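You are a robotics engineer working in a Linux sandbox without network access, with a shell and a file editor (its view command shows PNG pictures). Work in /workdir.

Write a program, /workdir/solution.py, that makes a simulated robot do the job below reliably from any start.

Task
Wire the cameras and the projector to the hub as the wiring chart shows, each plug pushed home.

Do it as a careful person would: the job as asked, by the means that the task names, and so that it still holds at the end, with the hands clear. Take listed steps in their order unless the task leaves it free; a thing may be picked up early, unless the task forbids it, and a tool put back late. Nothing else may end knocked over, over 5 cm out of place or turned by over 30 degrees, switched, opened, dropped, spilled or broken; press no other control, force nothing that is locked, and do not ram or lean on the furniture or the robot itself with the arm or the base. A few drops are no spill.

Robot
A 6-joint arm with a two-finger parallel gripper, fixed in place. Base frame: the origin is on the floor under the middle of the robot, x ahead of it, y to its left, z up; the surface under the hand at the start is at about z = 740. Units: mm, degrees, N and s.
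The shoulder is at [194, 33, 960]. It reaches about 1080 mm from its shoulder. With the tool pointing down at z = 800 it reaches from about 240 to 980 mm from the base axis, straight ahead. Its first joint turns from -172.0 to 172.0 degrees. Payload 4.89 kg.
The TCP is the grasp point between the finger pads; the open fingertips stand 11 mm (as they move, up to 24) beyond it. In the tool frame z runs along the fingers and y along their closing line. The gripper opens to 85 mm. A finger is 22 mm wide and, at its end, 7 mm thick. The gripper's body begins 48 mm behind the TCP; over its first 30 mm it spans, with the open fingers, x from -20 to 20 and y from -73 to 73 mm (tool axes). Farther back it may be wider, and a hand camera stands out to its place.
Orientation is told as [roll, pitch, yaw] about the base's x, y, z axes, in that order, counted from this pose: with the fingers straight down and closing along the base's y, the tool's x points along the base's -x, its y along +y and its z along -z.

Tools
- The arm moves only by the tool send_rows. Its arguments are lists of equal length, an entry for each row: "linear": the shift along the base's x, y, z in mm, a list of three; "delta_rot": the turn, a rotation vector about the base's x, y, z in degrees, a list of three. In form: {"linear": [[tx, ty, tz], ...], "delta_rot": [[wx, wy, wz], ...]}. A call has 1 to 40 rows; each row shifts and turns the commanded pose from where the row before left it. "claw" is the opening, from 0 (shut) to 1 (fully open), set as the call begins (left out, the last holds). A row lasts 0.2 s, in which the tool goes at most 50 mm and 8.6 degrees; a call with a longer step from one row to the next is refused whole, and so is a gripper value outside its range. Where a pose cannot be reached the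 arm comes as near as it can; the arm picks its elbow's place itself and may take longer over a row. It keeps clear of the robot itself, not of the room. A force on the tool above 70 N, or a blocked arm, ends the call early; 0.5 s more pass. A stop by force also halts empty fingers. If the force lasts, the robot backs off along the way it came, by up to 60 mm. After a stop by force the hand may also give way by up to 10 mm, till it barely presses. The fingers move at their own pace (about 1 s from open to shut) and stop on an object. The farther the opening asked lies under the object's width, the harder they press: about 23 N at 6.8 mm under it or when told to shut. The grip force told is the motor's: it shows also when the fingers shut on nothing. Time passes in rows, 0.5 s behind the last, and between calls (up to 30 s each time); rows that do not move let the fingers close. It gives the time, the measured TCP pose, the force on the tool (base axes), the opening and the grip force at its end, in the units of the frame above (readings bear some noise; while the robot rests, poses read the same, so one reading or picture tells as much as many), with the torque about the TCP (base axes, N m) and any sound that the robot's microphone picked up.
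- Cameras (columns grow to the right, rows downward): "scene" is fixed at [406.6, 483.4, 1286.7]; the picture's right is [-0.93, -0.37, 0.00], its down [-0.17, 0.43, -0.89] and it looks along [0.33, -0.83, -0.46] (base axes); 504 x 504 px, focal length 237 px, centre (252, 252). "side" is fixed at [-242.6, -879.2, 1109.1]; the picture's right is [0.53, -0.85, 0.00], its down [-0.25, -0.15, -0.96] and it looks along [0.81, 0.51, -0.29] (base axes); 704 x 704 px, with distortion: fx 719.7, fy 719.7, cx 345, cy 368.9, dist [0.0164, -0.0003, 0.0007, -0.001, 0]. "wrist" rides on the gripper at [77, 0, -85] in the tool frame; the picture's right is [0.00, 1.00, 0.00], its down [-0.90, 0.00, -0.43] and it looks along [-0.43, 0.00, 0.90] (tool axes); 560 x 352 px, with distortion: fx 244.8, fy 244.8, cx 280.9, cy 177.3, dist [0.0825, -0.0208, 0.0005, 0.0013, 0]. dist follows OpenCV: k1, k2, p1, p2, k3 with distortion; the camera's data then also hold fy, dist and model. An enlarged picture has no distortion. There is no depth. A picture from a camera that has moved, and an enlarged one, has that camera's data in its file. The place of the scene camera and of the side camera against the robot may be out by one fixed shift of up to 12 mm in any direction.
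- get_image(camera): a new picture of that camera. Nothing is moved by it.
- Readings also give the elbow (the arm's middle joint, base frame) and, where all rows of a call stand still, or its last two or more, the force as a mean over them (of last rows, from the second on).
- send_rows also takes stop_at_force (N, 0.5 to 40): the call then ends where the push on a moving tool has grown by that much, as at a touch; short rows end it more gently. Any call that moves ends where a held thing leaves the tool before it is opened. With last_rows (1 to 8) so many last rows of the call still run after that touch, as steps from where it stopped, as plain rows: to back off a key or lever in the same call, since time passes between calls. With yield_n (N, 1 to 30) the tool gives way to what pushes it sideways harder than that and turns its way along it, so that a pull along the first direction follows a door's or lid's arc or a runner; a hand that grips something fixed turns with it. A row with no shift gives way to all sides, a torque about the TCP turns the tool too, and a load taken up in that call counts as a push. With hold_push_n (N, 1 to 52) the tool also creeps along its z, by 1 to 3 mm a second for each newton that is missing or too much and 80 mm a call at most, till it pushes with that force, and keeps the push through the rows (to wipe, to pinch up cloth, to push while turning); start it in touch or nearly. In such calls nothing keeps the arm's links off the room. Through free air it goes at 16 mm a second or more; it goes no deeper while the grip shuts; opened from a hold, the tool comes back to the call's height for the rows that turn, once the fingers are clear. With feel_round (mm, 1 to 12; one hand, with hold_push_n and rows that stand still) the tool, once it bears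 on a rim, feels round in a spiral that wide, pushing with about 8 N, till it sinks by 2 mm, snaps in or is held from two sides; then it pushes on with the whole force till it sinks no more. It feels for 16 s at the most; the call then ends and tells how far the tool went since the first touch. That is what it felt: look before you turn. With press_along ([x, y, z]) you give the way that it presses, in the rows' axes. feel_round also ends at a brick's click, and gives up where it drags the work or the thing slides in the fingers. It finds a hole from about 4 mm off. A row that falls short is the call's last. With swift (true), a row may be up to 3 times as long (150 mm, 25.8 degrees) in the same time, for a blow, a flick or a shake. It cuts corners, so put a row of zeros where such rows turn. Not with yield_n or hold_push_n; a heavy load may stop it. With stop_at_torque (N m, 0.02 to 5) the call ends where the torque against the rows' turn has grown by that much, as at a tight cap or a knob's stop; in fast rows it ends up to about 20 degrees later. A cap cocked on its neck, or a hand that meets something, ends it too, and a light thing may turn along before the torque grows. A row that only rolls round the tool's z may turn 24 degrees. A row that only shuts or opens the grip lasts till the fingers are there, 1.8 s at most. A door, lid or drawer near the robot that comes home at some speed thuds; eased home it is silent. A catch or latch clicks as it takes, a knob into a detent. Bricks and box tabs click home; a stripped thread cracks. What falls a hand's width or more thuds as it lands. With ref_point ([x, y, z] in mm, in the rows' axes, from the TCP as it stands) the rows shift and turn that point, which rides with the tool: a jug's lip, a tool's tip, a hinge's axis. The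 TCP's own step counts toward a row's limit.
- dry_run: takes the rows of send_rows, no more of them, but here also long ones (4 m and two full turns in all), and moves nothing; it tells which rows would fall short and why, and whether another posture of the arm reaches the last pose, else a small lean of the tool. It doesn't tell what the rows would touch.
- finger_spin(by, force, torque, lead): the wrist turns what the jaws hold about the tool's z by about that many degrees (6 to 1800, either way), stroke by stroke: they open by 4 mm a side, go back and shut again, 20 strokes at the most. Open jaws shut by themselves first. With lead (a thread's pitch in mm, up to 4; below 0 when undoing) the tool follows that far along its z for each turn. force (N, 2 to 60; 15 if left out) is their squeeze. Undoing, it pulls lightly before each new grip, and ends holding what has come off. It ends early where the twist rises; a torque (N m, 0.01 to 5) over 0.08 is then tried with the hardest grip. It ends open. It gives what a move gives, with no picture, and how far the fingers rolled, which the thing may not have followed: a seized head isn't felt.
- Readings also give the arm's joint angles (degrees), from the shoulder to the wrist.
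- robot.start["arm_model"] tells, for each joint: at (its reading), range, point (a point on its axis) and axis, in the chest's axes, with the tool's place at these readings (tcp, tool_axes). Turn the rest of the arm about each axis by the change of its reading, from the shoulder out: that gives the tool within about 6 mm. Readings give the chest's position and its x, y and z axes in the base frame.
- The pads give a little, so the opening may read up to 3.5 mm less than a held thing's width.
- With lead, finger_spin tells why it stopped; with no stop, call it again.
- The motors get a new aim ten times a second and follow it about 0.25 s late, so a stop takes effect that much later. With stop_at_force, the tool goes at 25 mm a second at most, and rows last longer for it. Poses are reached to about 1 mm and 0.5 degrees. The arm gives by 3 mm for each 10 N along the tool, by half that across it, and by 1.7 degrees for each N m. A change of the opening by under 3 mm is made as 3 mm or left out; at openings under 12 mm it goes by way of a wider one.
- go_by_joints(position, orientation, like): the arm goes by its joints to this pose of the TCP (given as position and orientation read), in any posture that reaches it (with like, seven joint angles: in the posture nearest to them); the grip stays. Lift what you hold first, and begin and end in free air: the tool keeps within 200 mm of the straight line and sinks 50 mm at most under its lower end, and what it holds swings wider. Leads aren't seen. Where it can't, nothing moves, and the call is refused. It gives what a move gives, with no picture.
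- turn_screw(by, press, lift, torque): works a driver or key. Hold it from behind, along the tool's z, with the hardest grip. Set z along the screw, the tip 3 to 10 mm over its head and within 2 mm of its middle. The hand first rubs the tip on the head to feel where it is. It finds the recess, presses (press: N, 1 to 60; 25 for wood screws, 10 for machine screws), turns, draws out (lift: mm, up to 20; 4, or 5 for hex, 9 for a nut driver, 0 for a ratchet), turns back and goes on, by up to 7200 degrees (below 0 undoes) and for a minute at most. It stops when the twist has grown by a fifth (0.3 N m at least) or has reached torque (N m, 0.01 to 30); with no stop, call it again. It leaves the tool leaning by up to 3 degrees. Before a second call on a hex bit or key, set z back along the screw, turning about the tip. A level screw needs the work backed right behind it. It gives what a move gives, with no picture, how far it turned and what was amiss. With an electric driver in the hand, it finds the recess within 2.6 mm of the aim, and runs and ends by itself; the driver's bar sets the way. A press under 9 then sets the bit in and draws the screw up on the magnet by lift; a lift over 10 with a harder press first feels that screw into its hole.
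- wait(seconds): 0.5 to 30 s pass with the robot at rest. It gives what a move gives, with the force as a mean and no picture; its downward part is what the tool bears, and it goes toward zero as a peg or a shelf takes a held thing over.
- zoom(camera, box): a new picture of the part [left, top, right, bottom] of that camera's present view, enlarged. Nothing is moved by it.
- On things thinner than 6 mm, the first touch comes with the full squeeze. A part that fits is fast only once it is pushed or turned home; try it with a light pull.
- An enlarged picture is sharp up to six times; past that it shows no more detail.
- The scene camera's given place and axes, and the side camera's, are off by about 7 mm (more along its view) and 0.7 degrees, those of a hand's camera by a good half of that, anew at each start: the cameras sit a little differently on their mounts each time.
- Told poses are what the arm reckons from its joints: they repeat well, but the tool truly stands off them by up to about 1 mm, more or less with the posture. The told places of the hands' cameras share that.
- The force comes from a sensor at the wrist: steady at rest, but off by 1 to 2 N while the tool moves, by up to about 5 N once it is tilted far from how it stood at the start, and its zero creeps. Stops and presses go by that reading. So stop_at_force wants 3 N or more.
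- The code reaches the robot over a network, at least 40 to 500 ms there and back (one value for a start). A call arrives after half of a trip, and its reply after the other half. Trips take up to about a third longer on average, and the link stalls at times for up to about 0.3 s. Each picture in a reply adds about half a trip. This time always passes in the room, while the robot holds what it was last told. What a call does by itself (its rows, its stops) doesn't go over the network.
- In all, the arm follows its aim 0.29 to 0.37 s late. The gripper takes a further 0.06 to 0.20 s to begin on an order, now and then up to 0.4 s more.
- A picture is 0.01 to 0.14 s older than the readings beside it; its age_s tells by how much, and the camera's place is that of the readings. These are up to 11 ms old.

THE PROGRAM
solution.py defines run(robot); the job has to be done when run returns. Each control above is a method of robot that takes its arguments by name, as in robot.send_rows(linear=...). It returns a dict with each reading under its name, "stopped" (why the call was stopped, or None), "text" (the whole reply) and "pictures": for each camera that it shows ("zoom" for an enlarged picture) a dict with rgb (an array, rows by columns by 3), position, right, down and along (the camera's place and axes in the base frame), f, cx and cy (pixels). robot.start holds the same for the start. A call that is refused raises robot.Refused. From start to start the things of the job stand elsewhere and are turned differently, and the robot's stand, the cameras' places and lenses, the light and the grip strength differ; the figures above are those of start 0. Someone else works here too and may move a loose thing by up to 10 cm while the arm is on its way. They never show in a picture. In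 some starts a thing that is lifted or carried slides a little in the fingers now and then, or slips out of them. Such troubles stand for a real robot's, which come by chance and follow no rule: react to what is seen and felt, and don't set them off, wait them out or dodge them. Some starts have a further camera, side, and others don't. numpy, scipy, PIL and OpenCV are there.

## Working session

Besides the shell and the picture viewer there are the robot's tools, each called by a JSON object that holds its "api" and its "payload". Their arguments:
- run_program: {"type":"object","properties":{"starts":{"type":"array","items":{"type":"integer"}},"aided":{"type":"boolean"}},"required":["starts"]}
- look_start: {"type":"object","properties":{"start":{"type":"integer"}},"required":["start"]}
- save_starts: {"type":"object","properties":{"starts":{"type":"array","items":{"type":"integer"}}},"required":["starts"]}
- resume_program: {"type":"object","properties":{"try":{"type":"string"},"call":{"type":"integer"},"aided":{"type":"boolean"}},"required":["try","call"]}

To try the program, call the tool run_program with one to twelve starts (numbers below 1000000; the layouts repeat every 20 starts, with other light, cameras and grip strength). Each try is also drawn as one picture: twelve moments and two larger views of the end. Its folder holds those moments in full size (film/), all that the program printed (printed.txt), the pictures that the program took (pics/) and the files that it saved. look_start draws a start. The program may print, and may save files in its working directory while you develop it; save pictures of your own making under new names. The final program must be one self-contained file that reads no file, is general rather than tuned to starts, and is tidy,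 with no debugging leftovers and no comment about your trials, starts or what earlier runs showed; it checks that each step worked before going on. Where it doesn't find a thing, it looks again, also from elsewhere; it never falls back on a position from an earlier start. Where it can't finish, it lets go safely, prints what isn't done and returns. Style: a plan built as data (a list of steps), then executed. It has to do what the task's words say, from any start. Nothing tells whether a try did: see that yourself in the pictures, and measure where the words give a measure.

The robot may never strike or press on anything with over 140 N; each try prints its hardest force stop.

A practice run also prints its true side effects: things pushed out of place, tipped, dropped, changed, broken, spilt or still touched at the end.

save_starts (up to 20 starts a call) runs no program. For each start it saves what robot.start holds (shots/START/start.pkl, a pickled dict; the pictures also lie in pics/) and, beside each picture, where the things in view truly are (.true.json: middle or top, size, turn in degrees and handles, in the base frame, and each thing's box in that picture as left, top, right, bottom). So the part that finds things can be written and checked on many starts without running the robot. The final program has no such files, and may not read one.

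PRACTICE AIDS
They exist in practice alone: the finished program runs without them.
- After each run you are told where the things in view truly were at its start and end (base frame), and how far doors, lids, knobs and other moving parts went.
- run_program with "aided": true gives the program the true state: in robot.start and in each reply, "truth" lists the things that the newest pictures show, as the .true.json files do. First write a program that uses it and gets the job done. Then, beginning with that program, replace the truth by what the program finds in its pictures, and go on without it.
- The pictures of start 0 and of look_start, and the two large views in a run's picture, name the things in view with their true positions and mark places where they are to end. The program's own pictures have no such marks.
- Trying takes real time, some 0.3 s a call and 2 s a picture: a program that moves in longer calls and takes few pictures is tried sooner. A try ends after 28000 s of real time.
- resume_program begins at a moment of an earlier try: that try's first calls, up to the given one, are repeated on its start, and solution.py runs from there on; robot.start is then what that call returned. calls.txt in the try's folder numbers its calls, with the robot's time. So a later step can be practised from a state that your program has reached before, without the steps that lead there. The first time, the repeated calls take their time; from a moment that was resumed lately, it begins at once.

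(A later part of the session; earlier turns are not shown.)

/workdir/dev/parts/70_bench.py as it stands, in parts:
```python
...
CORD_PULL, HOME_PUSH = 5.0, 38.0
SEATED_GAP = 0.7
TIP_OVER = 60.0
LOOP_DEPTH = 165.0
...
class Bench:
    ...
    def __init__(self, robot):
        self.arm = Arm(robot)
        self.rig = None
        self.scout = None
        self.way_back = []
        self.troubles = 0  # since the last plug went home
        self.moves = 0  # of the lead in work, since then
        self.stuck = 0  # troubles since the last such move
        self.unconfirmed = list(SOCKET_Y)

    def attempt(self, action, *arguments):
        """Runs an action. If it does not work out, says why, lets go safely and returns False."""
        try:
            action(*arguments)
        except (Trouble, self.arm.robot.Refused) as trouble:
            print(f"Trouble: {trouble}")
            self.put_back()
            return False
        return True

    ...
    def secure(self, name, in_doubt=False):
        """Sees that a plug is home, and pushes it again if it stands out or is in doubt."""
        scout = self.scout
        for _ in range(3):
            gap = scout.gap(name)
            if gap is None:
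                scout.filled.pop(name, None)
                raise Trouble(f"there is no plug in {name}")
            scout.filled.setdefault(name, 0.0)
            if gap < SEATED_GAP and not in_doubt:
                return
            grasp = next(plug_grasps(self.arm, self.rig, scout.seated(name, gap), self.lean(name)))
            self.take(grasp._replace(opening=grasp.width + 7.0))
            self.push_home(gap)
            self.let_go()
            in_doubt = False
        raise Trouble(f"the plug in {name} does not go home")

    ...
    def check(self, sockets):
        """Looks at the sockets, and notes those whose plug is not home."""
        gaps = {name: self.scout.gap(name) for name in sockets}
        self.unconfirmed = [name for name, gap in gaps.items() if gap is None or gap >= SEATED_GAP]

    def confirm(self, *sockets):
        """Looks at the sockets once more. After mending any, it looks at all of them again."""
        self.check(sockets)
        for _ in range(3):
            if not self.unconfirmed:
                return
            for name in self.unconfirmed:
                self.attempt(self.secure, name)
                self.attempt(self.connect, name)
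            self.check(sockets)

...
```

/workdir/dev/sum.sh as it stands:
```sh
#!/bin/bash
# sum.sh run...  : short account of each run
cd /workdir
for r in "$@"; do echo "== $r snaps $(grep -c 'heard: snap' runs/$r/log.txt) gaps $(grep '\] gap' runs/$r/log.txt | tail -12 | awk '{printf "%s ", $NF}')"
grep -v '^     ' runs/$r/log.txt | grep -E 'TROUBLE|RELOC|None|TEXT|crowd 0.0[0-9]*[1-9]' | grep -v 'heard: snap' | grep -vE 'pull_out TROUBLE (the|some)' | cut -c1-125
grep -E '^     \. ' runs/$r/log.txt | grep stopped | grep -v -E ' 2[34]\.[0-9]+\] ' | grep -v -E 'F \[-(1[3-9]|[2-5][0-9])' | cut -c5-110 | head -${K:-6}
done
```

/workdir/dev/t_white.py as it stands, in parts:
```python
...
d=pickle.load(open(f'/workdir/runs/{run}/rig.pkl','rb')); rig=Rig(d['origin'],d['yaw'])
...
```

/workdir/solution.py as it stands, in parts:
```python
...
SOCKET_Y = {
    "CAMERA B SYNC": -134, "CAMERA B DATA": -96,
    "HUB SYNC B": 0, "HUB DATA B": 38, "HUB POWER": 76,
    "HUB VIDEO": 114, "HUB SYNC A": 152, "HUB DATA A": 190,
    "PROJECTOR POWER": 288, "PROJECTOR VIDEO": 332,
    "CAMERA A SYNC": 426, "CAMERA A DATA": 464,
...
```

{"api": "run_program", "payload": {"starts": [247,258,252,254]}}

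```text
start 247: the program ran to its end; ended at 1682 s after 894 calls; force stops 0; side effects: none; picture: runs/031_start247/film.png
truly, at the start (base frame, mm): blue lead middle [297.0, -555.0, 744.0]; blue plug middle [386.0, -482.0, 745.0], turned -63.0 degrees; blue plug middle [407.0, -523.0, 745.0], turned -63.0 degrees; yellow lead middle [196.0, -782.0, 744.0]; yellow plug middle [296.0, -720.0, 745.0], turned 126.0 degrees; yellow plug middle [305.0, -753.0, 746.0], turned 99.0 degrees; white lead middle [473.0, -424.0, 743.0]; white plug middle [538.0, -327.0, 746.0], turned -45.0 degrees; white plug middle [571.0, -360.0, 746.0], turned -45.0 degrees; red lead middle [252.0, -654.0, 743.0]; red plug middle [332.0, -563.0, 746.0], turned -52.0 degrees; red plug middle [353.0, -605.0, 746.0], turned -50.0 degrees; green lead middle [647.0, -503.0, 743.0]; green plug middle [678.0, -399.0, 745.0], turned -14.0 degrees; green plug middle [722.0, -410.0, 745.0], turned -14.0 degrees; purple lead middle [118.0, -697.0, 745.0]
truly, at the end (base frame, mm): blue lead middle [567.0, -501.0, 767.0]; blue plug middle [523.0, -657.0, 785.0], turned -135.0 degrees; blue plug middle [717.0, -463.0, 785.0], turned -135.0 degrees; yellow lead middle [539.0, -537.0, 773.0]; yellow plug middle [691.0, -492.0, 785.0], turned 45.0 degrees; yellow plug middle [497.0, -686.0, 785.0], turned 45.0 degrees; white lead middle [477.0, -565.0, 761.0]; white plug middle [623.0, -556.0, 785.0], turned -135.0 degrees; white plug middle [469.0, -711.0, 785.0], turned -135.0 degrees; red lead middle [447.0, -593.0, 761.0]; red plug middle [592.0, -588.0, 785.0], turned -135.0 degrees; red plug middle [442.0, -738.0, 785.0], turned -135.0 degrees; green lead middle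 [299.0, -728.0, 772.0]; green plug middle [415.0, -764.0, 785.0], turned -135.0 degrees; green plug middle [320.0, -859.0, 785.0], turned -135.0 degrees; purple lead middle [273.0, -767.0, 772.0]
Done: all twelve plugs are home.

start 258: the program ran to its end; ended at 1628 s after 859 calls; force stops 0; side effects: none; picture: runs/031_start258/film.png
truly, at the start (base frame, mm): blue lead middle [484.0, -528.0, 744.0]; blue plug middle [511.0, -412.0, 745.0], turned -22.0 degrees; blue plug middle [554.0, -436.0, 748.0], turned -25.0 degrees; yellow lead middle [399.0, -808.0, 743.0]; yellow plug middle [442.0, -697.0, 746.0], turned -31.0 degrees; yellow plug middle [481.0, -720.0, 745.0], turned -31.0 degrees; white lead middle [595.0, -306.0, 743.0]; white plug middle [697.0, -250.0, 746.0], turned -73.0 degrees; white plug middle [711.0, -294.0, 746.0], turned -73.0 degrees; red lead middle [461.0, -656.0, 744.0]; red plug middle [485.0, -542.0, 746.0], turned -24.0 degrees; red plug middle [530.0, -560.0, 746.0], turned -24.0 degrees; green lead middle [571.0, -468.0, 743.0]; green plug middle [652.0, -385.0, 745.0], turned -55.0 degrees; green plug middle [679.0, -423.0, 745.0], turned -56.0 degrees; purple lead middle [264.0, -749.0, 743.0]
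truly, at the end (base frame, mm): blue lead middle [662.0, -465.0, 765.0]; blue plug middle [822.0, -428.0, 784.0], turned -135.0 degrees; blue plug middle [629.0, -621.0, 785.0], turned -135.0 degrees; yellow lead middle [641.0, -492.0, 767.0]; yellow plug middle [604.0, -650.0, 785.0], turned -135.0 degrees; yellow plug middle [797.0, -456.0, 785.0], turned 44.0 degrees; white lead middle [583.0, -529.0, 761.0]; white plug middle [729.0, -521.0, 785.0], turned -135.0 degrees; white plug middle [575.0, -675.0, 785.0], turned -135.0 degrees; red lead middle [553.0, -556.0, 761.0]; red plug middle [698.0, -552.0, 785.0], turned -135.0 degrees; red plug middle [548.0, -702.0, 785.0], turned -135.0 degrees; green lead middle [400.0, -698.0, 761.0]; green plug middle [521.0, -729.0, 785.0], turned -135.0 degrees; green plug middle [426.0, -824.0, 785.0], turned -135.0 degrees; purple lead middle [372.0, -725.0, 761.0]
Done: all twelve plugs are home.

start 252: the program ran to its end; ended at 1533 s after 867 calls; force stops 0; side effects: none; picture: runs/031_start252/film.png
truly, at the start (base frame, mm): blue lead middle [390.0, -434.0, 743.0]; blue plug middle [483.0, -363.0, 745.0], turned -64.0 degrees; blue plug middle [503.0, -404.0, 745.0], turned -64.0 degrees; yellow lead middle [386.0, -725.0, 743.0]; yellow plug middle [405.0, -607.0, 745.0], turned -20.0 degrees; yellow plug middle [448.0, -623.0, 745.0], turned -20.0 degrees; white lead middle [621.0, -323.0, 743.0]; white plug middle [638.0, -207.0, 746.0], turned -20.0 degrees; white plug middle [682.0, -223.0, 746.0], turned -20.0 degrees; red lead middle [482.0, -633.0, 743.0]; red plug middle [492.0, -516.0, 746.0], turned -15.0 degrees; red plug middle [536.0, -528.0, 746.0], turned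 -15.0 degrees; green lead middle [798.0, -336.0, 743.0]; green plug middle [814.0, -227.0, 745.0], turned -8.0 degrees; green plug middle [859.0, -233.0, 745.0], turned -8.0 degrees; purple lead middle [268.0, -663.0, 743.0]
truly, at the end (base frame, mm): blue lead middle [664.0, -393.0, 765.0]; blue plug middle [822.0, -357.0, 784.0], turned -135.0 degrees; blue plug middle [629.0, -551.0, 785.0], turned -135.0 degrees; yellow lead middle [637.0, -420.0, 764.0]; yellow plug middle [797.0, -386.0, 785.0], turned -135.0 degrees; yellow plug middle [604.0, -579.0, 785.0], turned -135.0 degrees; white lead middle [583.0, -458.0, 761.0]; white plug middle [729.0, -450.0, 785.0], turned -135.0 degrees; white plug middle [575.0, -605.0, 785.0], turned -135.0 degrees; red lead middle [553.0, -486.0, 761.0]; red plug middle [698.0, -482.0, 785.0], turned -135.0 degrees; red plug middle [548.0, -632.0, 785.0], turned -135.0 degrees; green lead middle [407.0, -621.0, 762.0]; green plug middle [521.0, -658.0, 785.0], turned -135.0 degrees; green plug middle [426.0, -753.0, 785.0], turned -135.0 degrees; purple lead middle [369.0, -657.0, 761.0]
Done: all twelve plugs are home.

start 254: the program ran to its end; ended at 1769 s after 906 calls; force stops 0; side effects: none; picture: runs/031_start254/film.png
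truly, at the start (base frame, mm): blue lead middle [244.0, -495.0, 743.0]; blue plug middle [309.0, -408.0, 745.0], turned -51.0 degrees; blue plug middle [338.0, -444.0, 745.0], turned -51.0 degrees; yellow lead middle [217.0, -712.0, 743.0]; yellow plug middle [269.0, -605.0, 745.0], turned -37.0 degrees; yellow plug middle [305.0, -632.0, 745.0], turned -37.0 degrees; white lead middle [501.0, -241.0, 743.0]; white plug middle [574.0, -150.0, 746.0], turned -51.0 degrees; white plug middle [604.0, -186.0, 746.0], turned -51.0 degrees; red lead middle [416.0, -579.0, 743.0]; red plug middle [441.0, -468.0, 746.0], turned -16.0 degrees; red plug middle [485.0, -481.0, 746.0], turned -16.0 degrees; green lead middle [523.0, -419.0, 743.0]; green plug middle [590.0, -349.0, 745.0], turned -27.0 degrees; green plug middle [631.0, -370.0, 745.0], turned -27.0 degrees; purple lead middle [137.0, -660.0, 743.0]
truly, at the end (base frame, mm): blue lead middle [532.0, -387.0, 772.0]; blue plug middle [487.0, -551.0, 785.0], turned -135.0 degrees; blue plug middle [681.0, -357.0, 785.0], turned 45.0 degrees; yellow lead middle [495.0, -421.0, 764.0]; yellow plug middle [656.0, -386.0, 785.0], turned -135.0 degrees; yellow plug middle [462.0, -579.0, 785.0], turned -135.0 degrees; white lead middle [441.0, -459.0, 761.0]; white plug middle [587.0, -451.0, 785.0], turned -135.0 degrees; white plug middle [433.0, -605.0, 785.0], turned -135.0 degrees; red lead middle [414.0, -484.0, 760.0]; red plug middle [556.0, -482.0, 785.0], turned -135.0 degrees; red plug middle [407.0, -632.0, 785.0], turned -135.0 degrees; green lead middle [277.0, -617.0, 762.0]; green plug middle [379.0, -658.0, 785.0], turned -135.0 degrees; green plug middle [285.0, -753.0, 785.0], turned -135.0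 degrees; purple lead middle [230.0, -655.0, 762.0]
Done: all twelve plugs are home.
```

```bash
cd /workdir; dev/sum.sh 031_start247 031_start258 031_start252 031_start254; for r in 031_start247 031_start258 031_start252 031_start254; do echo $r; grep SECURE runs/$r/log.txt | awk '{print $NF}' | tr '\n' ' '; echo; done; grep -n -A22 'SECURE' runs/031_start258/log.txt | tail -60 | cut -c1-190
```

```text
== 031_start247 snaps 12 gaps -0.22 -0.32 -0.34 -0.3 -0.34 -0.28 -0.25 -0.35 -0.68 -0.36 -0.19 -0.31 
[59 82s] least_crowded None
[693 1306s] least_crowded None
[699 1312s] least_crowded None
[720 1384s] lay_out RELOCATED ('blue', np.float64(34.047657860257836)) at [-187.0, 281.0, 76.0]
 . 380 send [-231.78, -19.85, 25.55] [-0.2, -10.0, 69.2] F [0.6, 0.1, 0.9] w 21.1 stopped in row 9: the fo
== 031_start258 snaps 12 gaps 0.04 -0.22 -0.05 -0.16 -0.09 -0.27 -0.14 -0.34 -0.13 -0.12 -0.19 -0.31 
[59 88s] least_crowded [-169.3, 140.8, 24.7] y112 p0 r0 open 17 crowd 0.001
[310 578s] least_crowded None
 . 454 send [-199.12, -195.01, 25.89] [-0.1, -10.0, -79.9] F [-0.7, -1.4, 0.2] w 21.1 stopped in row 9: th
 . 577 send [-200.75, -176.28, 25.49] [-0.1, -10.2, -83.7] F [-0.1, -1.0, 0.5] w 27.1 stopped in row 9: th
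 . 646 send [-245.96, 358.3, 25.29] [0.1, 6.2, 100.8] F [-0.4, -0.9, 0.1] w 21.1 stopped in row 9: the for
 . 669 send [-8.65, 426.87, 95.59] [-0.1, 5.8, -0.2] F [-1.6, -0.5, -0.4] w 18.5 stopped in row 2: the for
== 031_start252 snaps 12 gaps 0.55 -0.1 0.27 -0.11 0.01 -0.08 -0.02 -0.02 -0.28 0.1 -0.16 -0.39 
== 031_start254 snaps 12 gaps -0.23 -0.18 0.16 -0.0 0.14 -0.03 0.2 -0.22 0.26 0.24 -0.02 -0.2 
[703 1374s] least_crowded None
[709 1384s] least_crowded None
[730 1454s] lay_out RELOCATED ('blue', np.float64(32.21312178426281)) at [-218.0, 240.0, 76.0]
031_start247
False False False False False False False False False False False False 
031_start258
False False False False False False False False False False False False 
031_start252
False False False False False False False False False False False False 
031_start254
False False False False False False False False False False False False 
532-[678 1316s] take [-17.5, 426.0, 63.5] y-0 p0 r0 open 18 felt 0.00 w 11.5
533-     . 679 send [-16.29, 426.03, 63.49] [0.0, 1.6, -0.2] F [-26.9, -2.8, 4.0] w 11.5 
534-     . 680 wait [-16.22, 426.1, 63.39] [0.0, 1.5, -0.2] F [-26.7, -2.8, 4.1] w 11.5 
535-     . 681 send [-16.65, 425.96, 62.99] [0.1, 0.4, -0.1] F [-2.9, 0.1, -0.1] w 11.5 
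536-     . 682 send [-15.87, 425.6, 62.99] [0.0, -0.1, -0.1] F [0.4, 0.1, -0.6] w 18.0 
537-     . 683 wait [-15.87, 425.6, 62.99] [0.0, 0.0, -0.1] F [0.4, 0.1, -0.7] w 18.0 
538-     . 684 send [-15.8, 426.1, 113.19] [0.0, -0.1, -0.1] F [0.4, 0.1, -0.5] w 18.5 
539-     . 685 send [-20.04, 425.96, 124.99] [-0.1, 0.1, -0.1] F [0.1, 0.1, 0.0] w 59.5 
540-     . 686 wait [-19.9, 425.96, 125.09] [-0.1, 0.1, -0.1] F [-0.1, 0.2, 0.2] w 59.5 
541-     fit yellow([-14.0, 425.7, 45.0] y-0 p-0.2 r-22.6) 0.96
542-[687 1330s] gap CAMERA A SYNC 0.04
543-[696 1342s] survey 
--
569:[730 1440s] SECURE HUB DATA A own doubt False
570-     . 731 send [-19.7, 190.28, 125.09] [0.0, 0.2, 0.2] F [0.4, 0.3, -0.5] w 60.0 
571-     . 732 wait [-19.63, 190.35, 125.09] [-0.1, 0.1, 0.2] F [0.1, 0.2, -0.5] w 60.0 
572-     fit blue([-14.2, 189.9, 45.0] y0 p-0.2 r-0.0) 1.00
573-[733 1443s] gap HUB DATA A 0.19
574-     . 734 send [-17.86, 189.71, 125.29] [-0.1, 0.1, 0.2] F [0.8, 0.2, -0.5] w 24.0 
575-     . 735 send [-17.72, 189.57, 66.69] [-0.1, 0.1, 0.2] F [0.8, 0.3, -0.4] w 24.0 
576-     . 736 wait [-17.79, 189.64, 66.59] [-0.1, 0.1, 0.2] F [0.6, 0.2, -0.3] w 24.0 
577-     . 737 send [-17.51, 189.5, 63.69] [-0.1, 0.1, 0.2] F [0.3, 0.1, -0.1] w 24.0 
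578-     . 738 send [-17.58, 189.57, 63.59] [-0.1, 0.1, 0.2] F [0.0, 0.1, -0.4] w 16.8 
579-     . 739 wait [-17.58, 189.57, 63.59] [-0.1, 0.1, 0.2] F [0.1, 0.1, -0.2] w 16.8 
580-[739 1453s] take [-17.7, 190.0, 63.5] y0 p0 r0 open 24 felt 0.00 w 16.8
581-     . 740 send [-16.8, 189.5, 63.69] [0.0, 1.5, 0.1] F [-25.6, 0.4, 4.9] w 16.8 
582-     . 741 wait [-16.66, 189.5, 63.49] [0.0, 1.5, 0.1] F [-25.6, 0.7, 5.3] w 16.8 
583-     . 742 send [-17.09, 189.78, 62.89] [0.0, 0.4, 0.2] F [-2.2, 0.6, 0.1] w 16.8 
584-     . 743 send [-16.02, 189.15, 62.79] [0.0, 0.3, 0.2] F [0.1, 0.2, -0.1] w 24.0 
585-     . 744 wait [-16.02, 189.15, 62.79] [0.0, 0.3, 0.2] F [0.4, 0.2, -0.1] w 24.0 
586-     . 745 send [-16.17, 189.43, 113.19] [0.0, 0.3, 0.2] F [0.1, -0.1, -0.9] w 24.0 
587-     . 746 send [-20.27, 189.85, 125.09] [0.0, 0.3, 0.2] F [0.1, 0.1, -0.2] w 60.0 
588-     . 747 wait [-20.27, 189.85, 125.09] [0.0, 0.3, 0.2] F [0.1, -0.1, -0.2] w 60.0 
589-     fit blue([-14.2, 190.0, 45.0] y0 p-0.2 r-0.0) 1.00
590-[748 1466s] gap HUB DATA A 0.19
591-[757 1479s] survey 
--
620:[794 1545s] SECURE CAMERA A DATA own doubt False
621-     . 795 send [-19.82, 463.93, 125.09] [-0.1, 0.2, -0.3] F [0.4, 0.1, -0.3] w 60.0 
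622-     . 796 wait [-19.75, 463.86, 124.99] [-0.1, 0.2, -0.3] F [0.2, 0.1, -0.4] w 60.0 
623-     fit blue([-13.9, 463.8, 45.0] y0 p-0.2 r-0.0) 1.00
624-[797 1548s] gap CAMERA A DATA -0.09
625-     . 798 send [-17.77, 464.7, 124.89] [-0.2, -0.3, 0.2] F [0.2, -0.1, -0.2] w 24.0 
626-     . 799 send [-17.49, 464.28, 66.99] [-0.2, -0.3, 0.2] F [0.1, -0.3, -0.3] w 24.0 
627-     . 800 wait [-17.63, 464.28, 66.89] [-0.2, -0.3, 0.2] F [0.3, -0.1, -0.5] w 24.0 
628-     . 801 send [-17.77, 464.42, 63.89] [-0.2, -0.3, 0.2] F [0.4, 0.2, -0.4] w 24.0 
629-     . 802 send [-17.99, 463.79, 63.79] [0.1, -0.3, 0.2] F [-0.4, -2.3, -0.2] w 17.3 
630-     . 803 wait [-18.06, 463.86, 63.79] [0.0, -0.3, 0.2] F [-0.4, -2.3, -0.2] w 17.3 
631-[803 1558s] take [-17.4, 464.0, 63.5] y-0 p0 r0 open 24 felt 0.00 w 17.3
632-     . 804 send [-16.57, 463.93, 63.69] [0.0, 1.1, 0.2] F [-27.3, -3.0, 4.0] w 16.8 
633-     . 805 wait [-16.5, 463.86, 63.59] [0.0, 1.1, 0.2] F [-27.1, -3.0, 4.0] w 16.8 
634-     . 806 send [-17.0, 463.79, 63.19] [0.1, -0.1, 0.2] F [-3.5, -1.1, -0.2] w 16.8 
635-     . 807 send [-17.07, 463.86, 63.19] [0.1, 0.0, 0.2] F [0.8, 0.1, -0.6] w 24.0 
636-     . 808 wait [-17.07, 463.86, 63.19] [0.1, 0.0, 0.2] F [0.6, 0.1, -0.6] w 24.0 
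637-     . 809 send [-15.44, 464.07, 113.69] [0.1, 0.0, 0.2] F [0.3, 0.7, -0.4] w 24.0 
638-     . 810 send [-19.4, 464.07, 125.49] [0.0, -0.3, 0.2] F [0.6, 0.2, -0.3] w 60.0 
639-     . 811 wait [-19.47, 464.0, 125.59] [0.0, -0.3, 0.2] F [0.6, 0.1, -0.1] w 60.0 
640-     fit blue([-14.0, 463.9, 45.0] y0 p-0.2 r0.0) 1.00
641-[812 1572s] gap CAMERA A DATA 0.01
642-     fit blue([-14.0, 463.9, 45.0] y0 p-0.2 r0.0) 1.00
```

View /workdir/runs/031_start258/film.png

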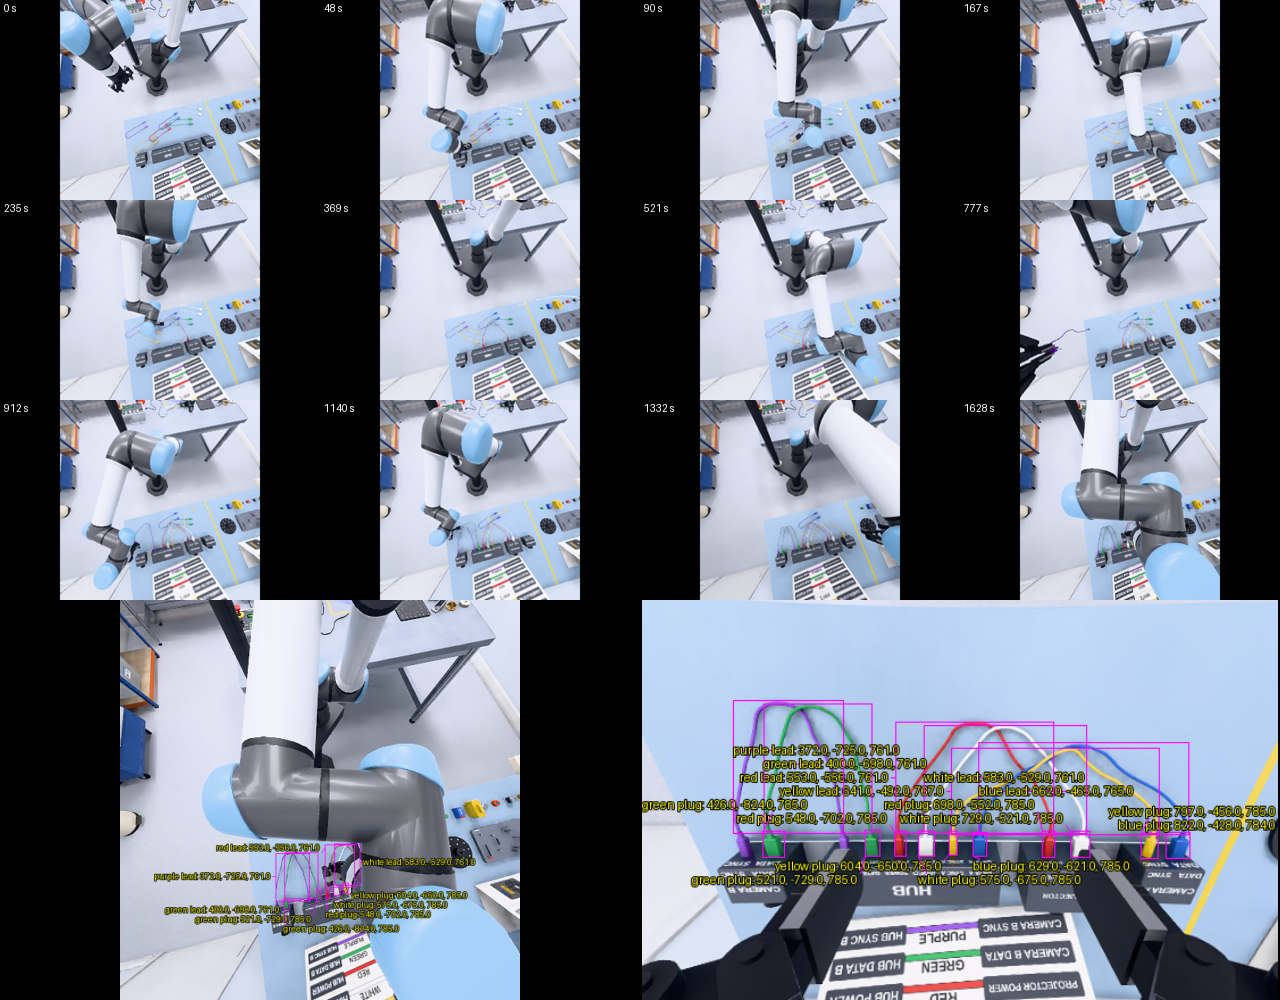

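```bash
cd /workdir; python3 - <<'E'
import glob,re,numpy as np
G=[]
for f in sorted(glob.glob('runs/0[23][0-9]_*/log.txt')):
    for l in open(f):
        m=re.match(r'\[\d+ \d+s\] gap (.*) (-?[\d.]+)$',l.strip())
        if m: G.append((float(m[2]),m[1],f.split('/')[1]))
g=np.array([x[0] for x in G]); print(len(g),np.percentile(g,[0,1,10,50,90,99,100]))
for x in sorted(G)[::-1][:25]: print(x)
E
ls runs/031_start258 | head -30; ls runs/031_start258/film; ls runs/031_start258/pics | head
```

```text
2177 [-1.15 -0.89 -0.63 -0.32  0.05  0.45  2.51]
(2.51, 'CAMERA B DATA', '024_start99')
(2.51, 'CAMERA B DATA', '024_start99')
(1.71, 'PROJECTOR POWER', '029_start199')
(1.64, 'HUB SYNC A', '021_start107')
(1.34, 'PROJECTOR POWER', '029_start199')
(0.85, 'HUB POWER', '029_start199')
(0.83, 'PROJECTOR VIDEO', '030_start208')
(0.78, 'PROJECTOR VIDEO', '030_start208')
(0.76, 'HUB POWER', '029_start199')
(0.72, 'PROJECTOR POWER', '020_start77')
(0.67, 'HUB POWER', '027_start163')
(0.62, 'CAMERA A SYNC', '027_start143')
(0.6, 'HUB POWER', '029_start199')
(0.59, 'HUB POWER', '027_start163')
(0.55, 'CAMERA A DATA', '031_start252')
(0.52, 'PROJECTOR VIDEO', '027_start159')
(0.52, 'HUB VIDEO', '029_start199')
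(0.52, 'HUB DATA A', '028_start182')
(0.51, 'PROJECTOR VIDEO', '029_start199')
(0.51, 'CAMERA A SYNC', '024_start127')
(0.46, 'CAMERA A DATA', '029_start199')
(0.45, 'HUB SYNC A', '027_start143')
(0.45, 'CAMERA A DATA', '020_start69')
(0.44, 'HUB DATA B', '031_start254')
(0.41, 'HUB VIDEO', '030_start243')
calls.txt
film
film.png
fit_0077.png
fit_0092.png
fit_0107.png
fit_0140.png
fit_0155.png
fit_0170.png
fit_0203.png
fit_0216.png
fit_0231.png
fit_0263.png
fit_0280.png
fit_0295.png
fit_0334.png
fit_0355.png
fit_0370.png
fit_0403.png
fit_0420.png
fit_0435.png
fit_0467.png
fit_0482.png
fit_0497.png
fit_0530.png
fit_0543.png
fit_0558.png
fit_0590.png
fit_0603.png
fit_0618.png
00_0s.png
01_48s.png
02_90s.png
03_167s.png
04_235s.png
05_369s.png
06_521s.png
07_777s.png
08_912s.png
09_1140s.png
10_1332s.png
11_1628s.png
000_scene.json
000_scene.png
000_side.json
000_side.png
000_wrist.json
000_wrist.png
003_wrist.json
003_wrist.png
005_wrist.json
005_wrist.png
```

```bash
cd /workdir; grep -E '\] gap|find_rig' runs/029_start199/log.txt | cut -c1-120; echo; grep -E '\] gap' runs/020_start77/log.txt | grep 'PROJECTOR POWER'; grep -E '\] gap' runs/027_start163/log.txt | grep 'HUB POWER';  grep -E '\] gap' runs/031_start252/log.txt | grep 'CAMERA A DATA'; grep -B12 -A25 'gap PROJECTOR POWER 1.71' runs/029_start199/log.txt | cut -c1-170
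```

```text
[44 68s] find_rig [291.2, -695.3, 784.9] -45.03 [-0.33, -0.73, -8.4, -0.05, 0.13, 0.35]
[98 186s] gap PROJECTOR POWER 0.02
[189 355s] gap HUB POWER -0.07
[312 710s] gap HUB VIDEO 0.17
[628 1410s] gap PROJECTOR VIDEO 0.36
[719 1680s] gap HUB SYNC A 0.21
[844 2030s] gap CAMERA B SYNC -0.38
[892 2120s] gap HUB SYNC B -0.24
[1027 2547s] gap HUB DATA B -0.34
[1303 3110s] gap CAMERA B DATA -0.21
[1364 3208s] gap CAMERA A SYNC 0.05
[1517 3630s] gap CAMERA A DATA 0.46
[1850 4288s] gap HUB DATA A -0.03
[1859 4299s] gap CAMERA A DATA None
[1862 4302s] gap CAMERA A SYNC -0.2
[1865 4306s] gap PROJECTOR VIDEO 0.07
[1868 4309s] gap PROJECTOR POWER -0.19
[1871 4313s] gap HUB DATA A 0.17
[1874 4316s] gap HUB SYNC A 0.01
[1877 4320s] gap HUB VIDEO -0.02
[1880 4323s] gap HUB POWER -0.13
[1889 4334s] gap HUB DATA B None
[1892 4337s] gap HUB SYNC B -0.18
[1895 4341s] gap CAMERA B DATA -0.18
[1899 4344s] gap CAMERA B SYNC -0.34
[1908 4358s] gap CAMERA A DATA None
[2227 4990s] gap HUB DATA B None
[2320 5176s] gap HUB DATA B -0.43
[2329 5189s] gap CAMERA A DATA None
[2332 5193s] gap CAMERA A SYNC 0.02
[2335 5196s] gap PROJECTOR VIDEO 0.28
[2338 5200s] gap PROJECTOR POWER 1.34
[2341 5203s] gap HUB DATA A 0.16
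[2344 5207s] gap HUB SYNC A 0.35
[2347 5210s] gap HUB VIDEO 0.19
[2350 5213s] gap HUB POWER 0.6
[2353 5216s] gap HUB DATA B -0.16
[2356 5220s] gap HUB SYNC B -0.09
[2359 5223s] gap CAMERA B DATA -0.29
[2362 5227s] gap CAMERA B SYNC -0.24
[2371 5241s] gap CAMERA A DATA None
[2614 5705s] gap CAMERA A DATA -0.1
[2617 5710s] gap PROJECTOR POWER 1.71
[2632 5734s] gap PROJECTOR POWER -0.03
[2635 5738s] gap CAMERA A DATA 0.1
[2638 5742s] gap CAMERA A SYNC 0.04
[2641 5745s] gap PROJECTOR VIDEO 0.51
[2644 5748s] gap PROJECTOR POWER 0.05
[2653 5759s] gap HUB DATA A None
[2656 5762s] gap HUB SYNC A 0.17
[2659 5766s] gap HUB VIDEO 0.41
[2662 5769s] gap HUB POWER 0.76
[2665 5772s] gap HUB DATA B -0.39
[2668 5775s] gap HUB SYNC B 0.02
[2671 5779s] gap CAMERA B DATA -0.08
[2674 5782s] gap CAMERA B SYNC -0.4
[2683 5796s] gap HUB DATA A None
[2737 5890s] gap HUB DATA A -0.16
[2740 5894s] gap CAMERA A DATA -0.03
[2743 5897s] gap CAMERA A SYNC 0.14
[2746 5901s] gap PROJECTOR VIDEO 0.34
[2749 5904s] gap PROJECTOR POWER 0.1
[2752 5908s] gap HUB DATA A -0.23
[2755 5911s] gap HUB SYNC A 0.19
[2758 5914s] gap HUB VIDEO 0.52
[2761 5918s] gap HUB POWER 0.85
[2764 5921s] gap HUB DATA B -0.36
[2767 5924s] gap HUB SYNC B -0.29
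[2770 5928s] gap CAMERA B DATA 0.05
[2773 5931s] gap CAMERA B SYNC -0.22

[100 180s] gap PROJECTOR POWER -0.05
[683 1325s] gap PROJECTOR POWER 0.72
[181 369s] gap HUB POWER -0.39
[1164 2397s] gap HUB POWER 0.59
[1491 3024s] gap HUB POWER 0.67
[805 1459s] gap CAMERA A DATA 0.33
[820 1480s] gap CAMERA A DATA 0.19
[823 1483s] gap CAMERA A DATA 0.55
     . 2605 wait [-22.52, 464.81, 65.81] [-0.8, 6.1, -0.3] F [-3.6, -0.6, 0.6] w 17.2 
     . 2606 send [-14.88, 464.81, 64.41] [-0.8, 7.2, -0.3] F [-23.3, -0.7, 3.6] w 16.8 
[2606 5691s] TEXT heard: snap
     . 2607 wait [-14.88, 464.81, 64.31] [-0.8, 7.2, -0.3] F [-23.3, -0.5, 3.1] w 16.8 
     . 2608 send [-15.16, 464.81, 63.91] [-0.7, 6.3, -0.2] F [-6.8, 0.6, 1.9] w 16.8 
     . 2609 send [-15.31, 464.81, 63.91] [-0.8, 6.2, -0.3] F [-1.3, -1.1, -1.7] w 23.9 
     . 2610 wait [-15.31, 464.81, 63.91] [-0.8, 6.2, -0.3] F [-1.5, -0.9, -2.1] w 23.9 
     . 2611 send [-11.56, 465.31, 112.91] [0.0, 5.7, -0.2] F [-1.2, -0.9, -2.5] w 23.9 
[2611 5702s] insert CAMERA A DATA
     fit blue([-13.9, 463.8, 45.0] y0 p-0.2 r-0.1) 0.91
[2614 5705s] gap CAMERA A DATA -0.1
     fit red([-15.7, 288.0, 45.0] y-0 p-0.1 r2.3) 1.00
[2617 5710s] gap PROJECTOR POWER 1.71
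[2623 5720s] take [-19.2, 288.0, 63.0] y0 p0 r0 open 19 felt 0.00 w 12.4
     fit red([-14.0, 288.0, 45.0] y0 p-0.1 r2.0) 1.00
[2632 5734s] gap PROJECTOR POWER -0.03
     fit blue([-14.1, 463.9, 45.0] y0 p-0.1 r-0.1) 0.91
[2635 5738s] gap CAMERA A DATA 0.1
     fit yellow([-14.0, 425.8, 45.0] y1 p-0.2 r27.1) 0.84
[2638 5742s] gap CAMERA A SYNC 0.04
     fit white([-14.5, 331.2, 45.0] y2 p-0.1 r-0.1) 0.99
[2641 5745s] gap PROJECTOR VIDEO 0.51
     fit red([-14.0, 287.9, 45.0] y0 p-0.1 r1.6) 1.00
[2644 5748s] gap PROJECTOR POWER 0.05
     fit blue([-15.5, 190.0, 45.0] y0 p0.0 r0.0) 0.00
     fit blue([-20.0, 190.0, 45.0] y0 p0.0 r0.0) 0.00
     fit blue([-25.0, 190.0, 45.0] y0 p0.0 r0.0) 0.00
     fit blue([-15.5, 190.0, 45.0] y0 p0.0 r0.0) 0.00
     fit blue([-20.0, 190.0, 45.0] y0 p0.0 r0.0) 0.00
     fit blue([-28.1, 190.4, 45.0] y0 p-0.0 r-0.0) 0.16
     fit blue([-15.5, 190.0, 45.0] y0 p0.0 r0.0) 0.00
     fit blue([-20.0, 190.0, 45.0] y0 p0.0 r0.0) 0.00
     fit blue([-25.0, 190.0, 45.0] y0 p0.0 r0.0) 0.00
[2653 5759s] gap HUB DATA A None
     fit yellow([-14.2, 152.1, 45.0] y-0 p-0.1 r25.5) 0.89
[2656 5762s] gap HUB SYNC A 0.17
     fit white([-14.4, 114.7, 45.0] y-2 p-0.1 r-0.0) 0.98
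[2659 5766s] gap HUB VIDEO 0.41
```

```bash
cd /workdir; python3 - <<'E'
import glob,cv2,numpy as np,os,json
runs=sorted(glob.glob('runs/03[01]_*'))+sorted(glob.glob('runs/028_*'))[:8]
ims=[]
for r in runs:
    im=cv2.imread(r+'/pics/003_wrist.png') 
    if im is None:
        im=cv2.imread(sorted(glob.glob(r+'/pics/00[1-9]_wrist.png'))[0])
    ims.append(im)
print(len(ims),ims[0].shape)
cv2.imwrite('pics/m.png',np.vstack([np.hstack(ims[i:i+2]) for i in range(0,4,2)]))
E
```

```text
24 (352, 560, 3)[ WARN:0@0.019] global loadsave.cpp:275 findDecoder imread_('runs/030_start201/pics/003_wrist.png'): can't open/read file: check file path/integrity
[ WARN:0@0.041] global loadsave.cpp:275 findDecoder imread_('runs/030_start205/pics/003_wrist.png'): can't open/read file: check file path/integrity
[ WARN:0@0.052] global loadsave.cpp:275 findDecoder imread_('runs/030_start206/pics/003_wrist.png'): can't open/read file: check file path/integrity
[ WARN:0@0.082] global loadsave.cpp:275 findDecoder imread_('runs/030_start211/pics/003_wrist.png'): can't open/read file: check file path/integrity
[ WARN:0@0.092] global loadsave.cpp:275 findDecoder imread_('runs/030_start218/pics/003_wrist.png'): can't open/read file: check file path/integrity
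[ WARN:0@0.112] global loadsave.cpp:275 findDecoder imread_('runs/030_start238/pics/003_wrist.png'): can't open/read file: check file path/integrity
[ WARN:0@0.122] global loadsave.cpp:275 findDecoder imread_('runs/030_start239/pics/003_wrist.png'): can't open/read file: check file path/integrity
[ WARN:0@0.132] global loadsave.cpp:275 findDecoder imread_('runs/030_start243/pics/003_wrist.png'): can't open/read file: check file path/integrity
[ WARN:0@0.142] global loadsave.cpp:275 findDecoder imread_('runs/031_start247/pics/003_wrist.png'): can't open/read file: check file path/integrity
[ WARN:0@0.153] global loadsave.cpp:275 findDecoder imread_('runs/031_start252/pics/003_wrist.png'): can't open/read file: check file path/integrity
[ WARN:0@0.162] global loadsave.cpp:275 findDecoder imread_('runs/031_start254/pics/003_wrist.png'): can't open/read file: check file path/integrity
[ WARN:0@0.187] global loadsave.cpp:275 findDecoder imread_('runs/028_start182/pics/003_wrist.png'): can't open/read file: check file path/integrity
[ WARN:0@0.198] global loadsave.cpp:275 findDecoder imread_('runs/028_start183/pics/003_wrist.png'): can't open/read file: check file path/integrity
[ WARN:0@0.209] global loadsave.cpp:275 findDecoder imread_('runs/028_start187/pics/003_wrist.png'): can't open/read file: check file path/integrity
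[ WARN:0@0.219] global loadsave.cpp:275 findDecoder imread_('runs/028_start189/pics/003_wrist.png'): can't open/read file: check file path/integrity
[ WARN:0@0.229] global loadsave.cpp:275 findDecoder imread_('runs/028_start196/pics/003_wrist.png'): can't open/read file: check file path/integrity
```

```bash
cd /workdir; python3 - <<'E'
import glob,re,numpy as np
D=[]
for f in sorted(glob.glob('runs/0[23][0-9]_*/log.txt')):
    if '029_' in f: continue
    G={}
    for l in open(f):
        m=re.match(r'\[\d+ \d+s\] gap (.*) (-?[\d.]+)$',l.strip())
        if m: G.setdefault(m[1],[]).append(float(m[2]))
    for n,g in G.items():
        if len(g)>1: D.append((round(g[-1]-g[0],2),g,n,f.split('/')[1]))
d=np.array([x[0] for x in D]); print(len(d),np.percentile(d,[0,1,10,50,90,99,100]))
for x in sorted(D)[::-1][:25]: print(x)
E
```

```text
911 [-1.77  -0.4   -0.24   0.02   0.26   0.539  1.13 ]
(1.13, [-0.62, 0.39, 0.51], 'CAMERA A SYNC', '024_start127')
(1.06, [-0.39, 0.59, 0.67], 'HUB POWER', '027_start163')
(0.87, [-0.25, 0.62], 'CAMERA A SYNC', '027_start143')
(0.77, [-0.05, 0.72], 'PROJECTOR POWER', '020_start77')
(0.7, [-0.63, 0.07], 'PROJECTOR VIDEO', '030_start238')
(0.66, [-0.21, 0.45], 'HUB SYNC A', '027_start143')
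(0.65, [-0.94, -0.29], 'HUB VIDEO', '028_start223')
(0.59, [-0.66, -0.07], 'HUB VIDEO', '021_start90')
(0.56, [-0.62, -0.06], 'HUB SYNC A', '027_start169')
(0.54, [-0.82, -0.28], 'PROJECTOR VIDEO', '024_start82')
(0.53, [-0.85, -0.32], 'HUB SYNC A', '028_start196')
(0.52, [-0.66, -0.14], 'CAMERA B DATA', '024_start91')
(0.52, [-0.89, -0.37], 'CAMERA A DATA', '021_start96')
(0.51, [-0.17, 0.35, 0.34], 'HUB SYNC B', '024_start99')
(0.5, [-0.68, -0.18], 'HUB POWER', '030_start210')
(0.48, [-0.56, -0.08], 'HUB POWER', '021_start87')
(0.45, [-0.73, -0.28], 'CAMERA A SYNC', '020_start79')
(0.45, [-0.79, -0.64, -0.57, -0.55, -0.34], 'HUB DATA B', '024_start103')
(0.44, [-0.38, 0.06], 'PROJECTOR POWER', '021_start107')
(0.44, [-0.71, -0.27], 'HUB POWER', '028_start182')
(0.42, [-0.55, -0.08, -0.13], 'HUB SYNC A', '024_start127')
(0.41, [-0.28, 0.13], 'PROJECTOR VIDEO', '027_start147')
(0.41, [-0.52, -0.11], 'HUB DATA A', '028_start196')
(0.4, [-0.45, -0.23, -0.05], 'HUB VIDEO', '024_start127')
(0.4, [-0.64, -0.24], 'HUB DATA A', '027_start179')
```

```bash
cd /workdir; python3 - <<'E' 2>/dev/null
import glob,cv2,numpy as np,os,json
runs=sorted(glob.glob('runs/03[01]_*'))+sorted(glob.glob('runs/028_*'))[:8]
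ims=[]
for r in runs:
    im=cv2.imread(r+'/film.png')[880:1000,840:1140]
    im=cv2.rotate(im,cv2.ROTATE_180).copy()
    cv2.putText(im,r[-3:],(2,14),0,0.5,(0,0,255),1)
    ims.append(im)
cv2.imwrite('pics/m.png',np.vstack([np.hstack(ims[i:i+4]) for i in range(0,24,4)]))
E
```

```text
(no output)
```

View /workdir/pics/m.png

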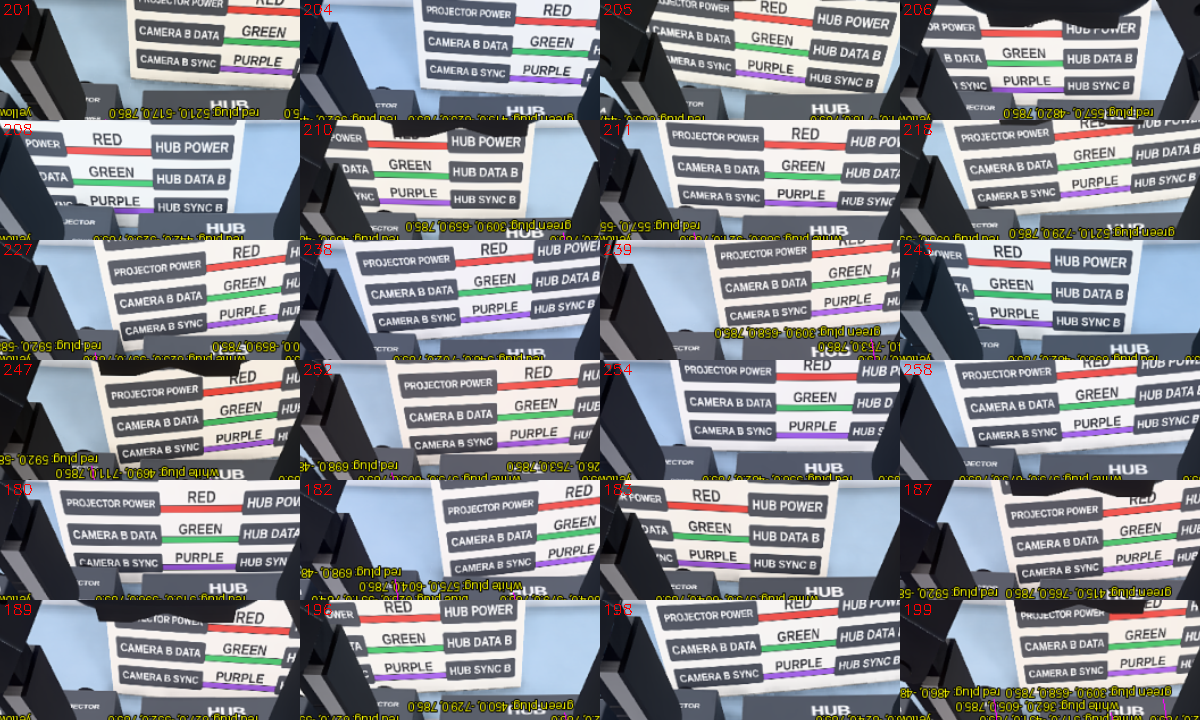

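```bash
cd /workdir; cp -r dev/parts dev/parts_031; python3 - <<'E'
p='dev/parts/70_bench.py'; s=open(p).read()
def rep(a,b):
    global s
    assert s.count(a)==1,a
    s=s.replace(a,b)
rep("SEATED_GAP = 0.7\n","SEATED_GAP, GAP_NOISE = 0.7, 0.5\n")
rep("""        self.unconfirmed = list(SOCKET_Y)
""","""        self.gap_limit = dict.fromkeys(SOCKET_Y, SEATED_GAP)  # a plug that stands out farther is not home
        self.unconfirmed = list(SOCKET_Y)
""")
rep("""            if gap < SEATED_GAP and not in_doubt:
                return
""","""            if gap < SEATED_GAP and not in_doubt:
                self.gap_limit[name] = gap + GAP_NOISE
                return
""")
rep("""        \"\"\"Looks at the sockets, and notes those whose plug is not home.\"\"\"""","""        \"\"\"Looks at the sockets, and notes those whose plug is missing or has worked loose.\"\"\"""")
rep("if gap is None or gap >= SEATED_GAP]","if gap is None or gap > self.gap_limit[name]]")
rep("self.attempt(self.secure, name)","self.attempt(partial(self.secure, in_doubt=True), name)")
rep("except (Trouble, self.arm.robot.Refused) as trouble:","except (Trouble, self.arm.robot.Refused, ValueError, cv2.error) as trouble:")
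open(p,'w').write(s)
E
dev/build.sh; awk 'length>120' solution.py; wc solution.py; python3 - <<'E'
import ast,re
src=open('/workdir/solution.py').read()
t=ast.parse(src)
# names defined and never used
defs=set()
for n in ast.walk(t):
    if isinstance(n,(ast.FunctionDef,ast.ClassDef)): defs.add(n.name)
for n in t.body:
    if isinstance(n,ast.Assign):
        for x in ast.walk(n.targets[0]):
            if isinstance(x,ast.Name): defs.add(x.id)
    if isinstance(n,(ast.Import,ast.ImportFrom)):
        for a in n.names: defs.add(a.asname or a.name)
print([d for d in defs if len(re.findall(r'\b'+d+r'\b',src))<2])
print(re.findall(r'(?i)\b(?:open\(|trial run|debug|truth|start \d+|todo)\b',src))
E
grep -n '#' solution.py | grep -v '# ------' | cut -c1-150
```

```text
 1582  9418 76867 solution.py
[]
[]
20:# The wiring chart: lead, device socket, hub socket.
30:# A kind of plug: its body's width and height, its metal tip's length, width and height.
37:# The rig as it is built. Rig axes: x into the sockets, y along the rail to the left, z up.
48:# Housings: right end, left end, depth.
169:# A pose of the tool. The yaw is not wrapped, so that it tells how far the wrist is wound.
170:# At no roll and pitch the fingers point down and the camera looks along the yaw.
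174:# How far the arm stretches from shoulder to wrist, and where the wrist is from the TCP.
178:TRAVEL, CARRY, CREEP = 45.0, 20.0, 3.0  # mm in a row
198:        self.snaps = 0  # heard so far
257:            # The robot counts the next rows from where it got to.
461:# Hues of the leads once the table's colour is divided out.
463:# Directions round the four rounded corners of a plug's body.
621:# What a plug is fitted to: a view, an image of it, and a function that gives edges across which the image falls.
807:# A way to take hold: the tool's pose, the opening on the way down, the width of what is taken.
881:    plays = [10, 5] if abs(roll) < 10 else [5]  # a rolled hand gets lower with less play
919:# Views of the sockets: along the rail, then the tool's distance, side step and height, its turn, pitch and roll.
1010:AJAR = 32.0  # the opening for close looks
1018:        self.filled = {}  # for each socket with a plug in it, that plug's roll
1092:        # The white plug's edges are unsure, so it counts as lying on the table unless it clearly does not.
1145:# Offsets (left, up) at which a socket is tried.
1148:# A place to lay a plug, and how good it is.
1160:        self.troubles = 0  # since the last plug went home
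1161:        self.moves = 0  # of the lead in work, since then
1162:        self.stuck = 0  # troubles since the last such move
1163:        self.gap_limit = dict.fromkeys(SOCKET_Y, SEATED_GAP)  # a plug that stands out farther is not home
1176:    # ---- taking and letting go
1214:            # A rolled hand lifts its lower finger off the table as it shuts.
1263:    # ---- moving a lead about
1320:                length = 0.0  # held about its middle, it is laid with both ends trailing
1329:        # A plug on its edge is tipped over toward the rig, as the hand leans away from it.
1378:    # ---- plugging in
1412:                    self.scout.in_hand(held)  # it may have slid in the fingers instead of going in
1427:        return beyond > 0.6  # the pads give by more than that
1498:    # ---- the steps of the plan
```

```bash
cd /workdir; cp solution.py dev/final_032.py; md5sum solution.py; ls runs | sed 's/.*start//' | sort -n | uniq | tail -8 | tr '\n' ' '
```

```text
9feecd796cc00278ee69530ee04a52ab  solution.py
227 238 239 243 247 252 254 258 
```

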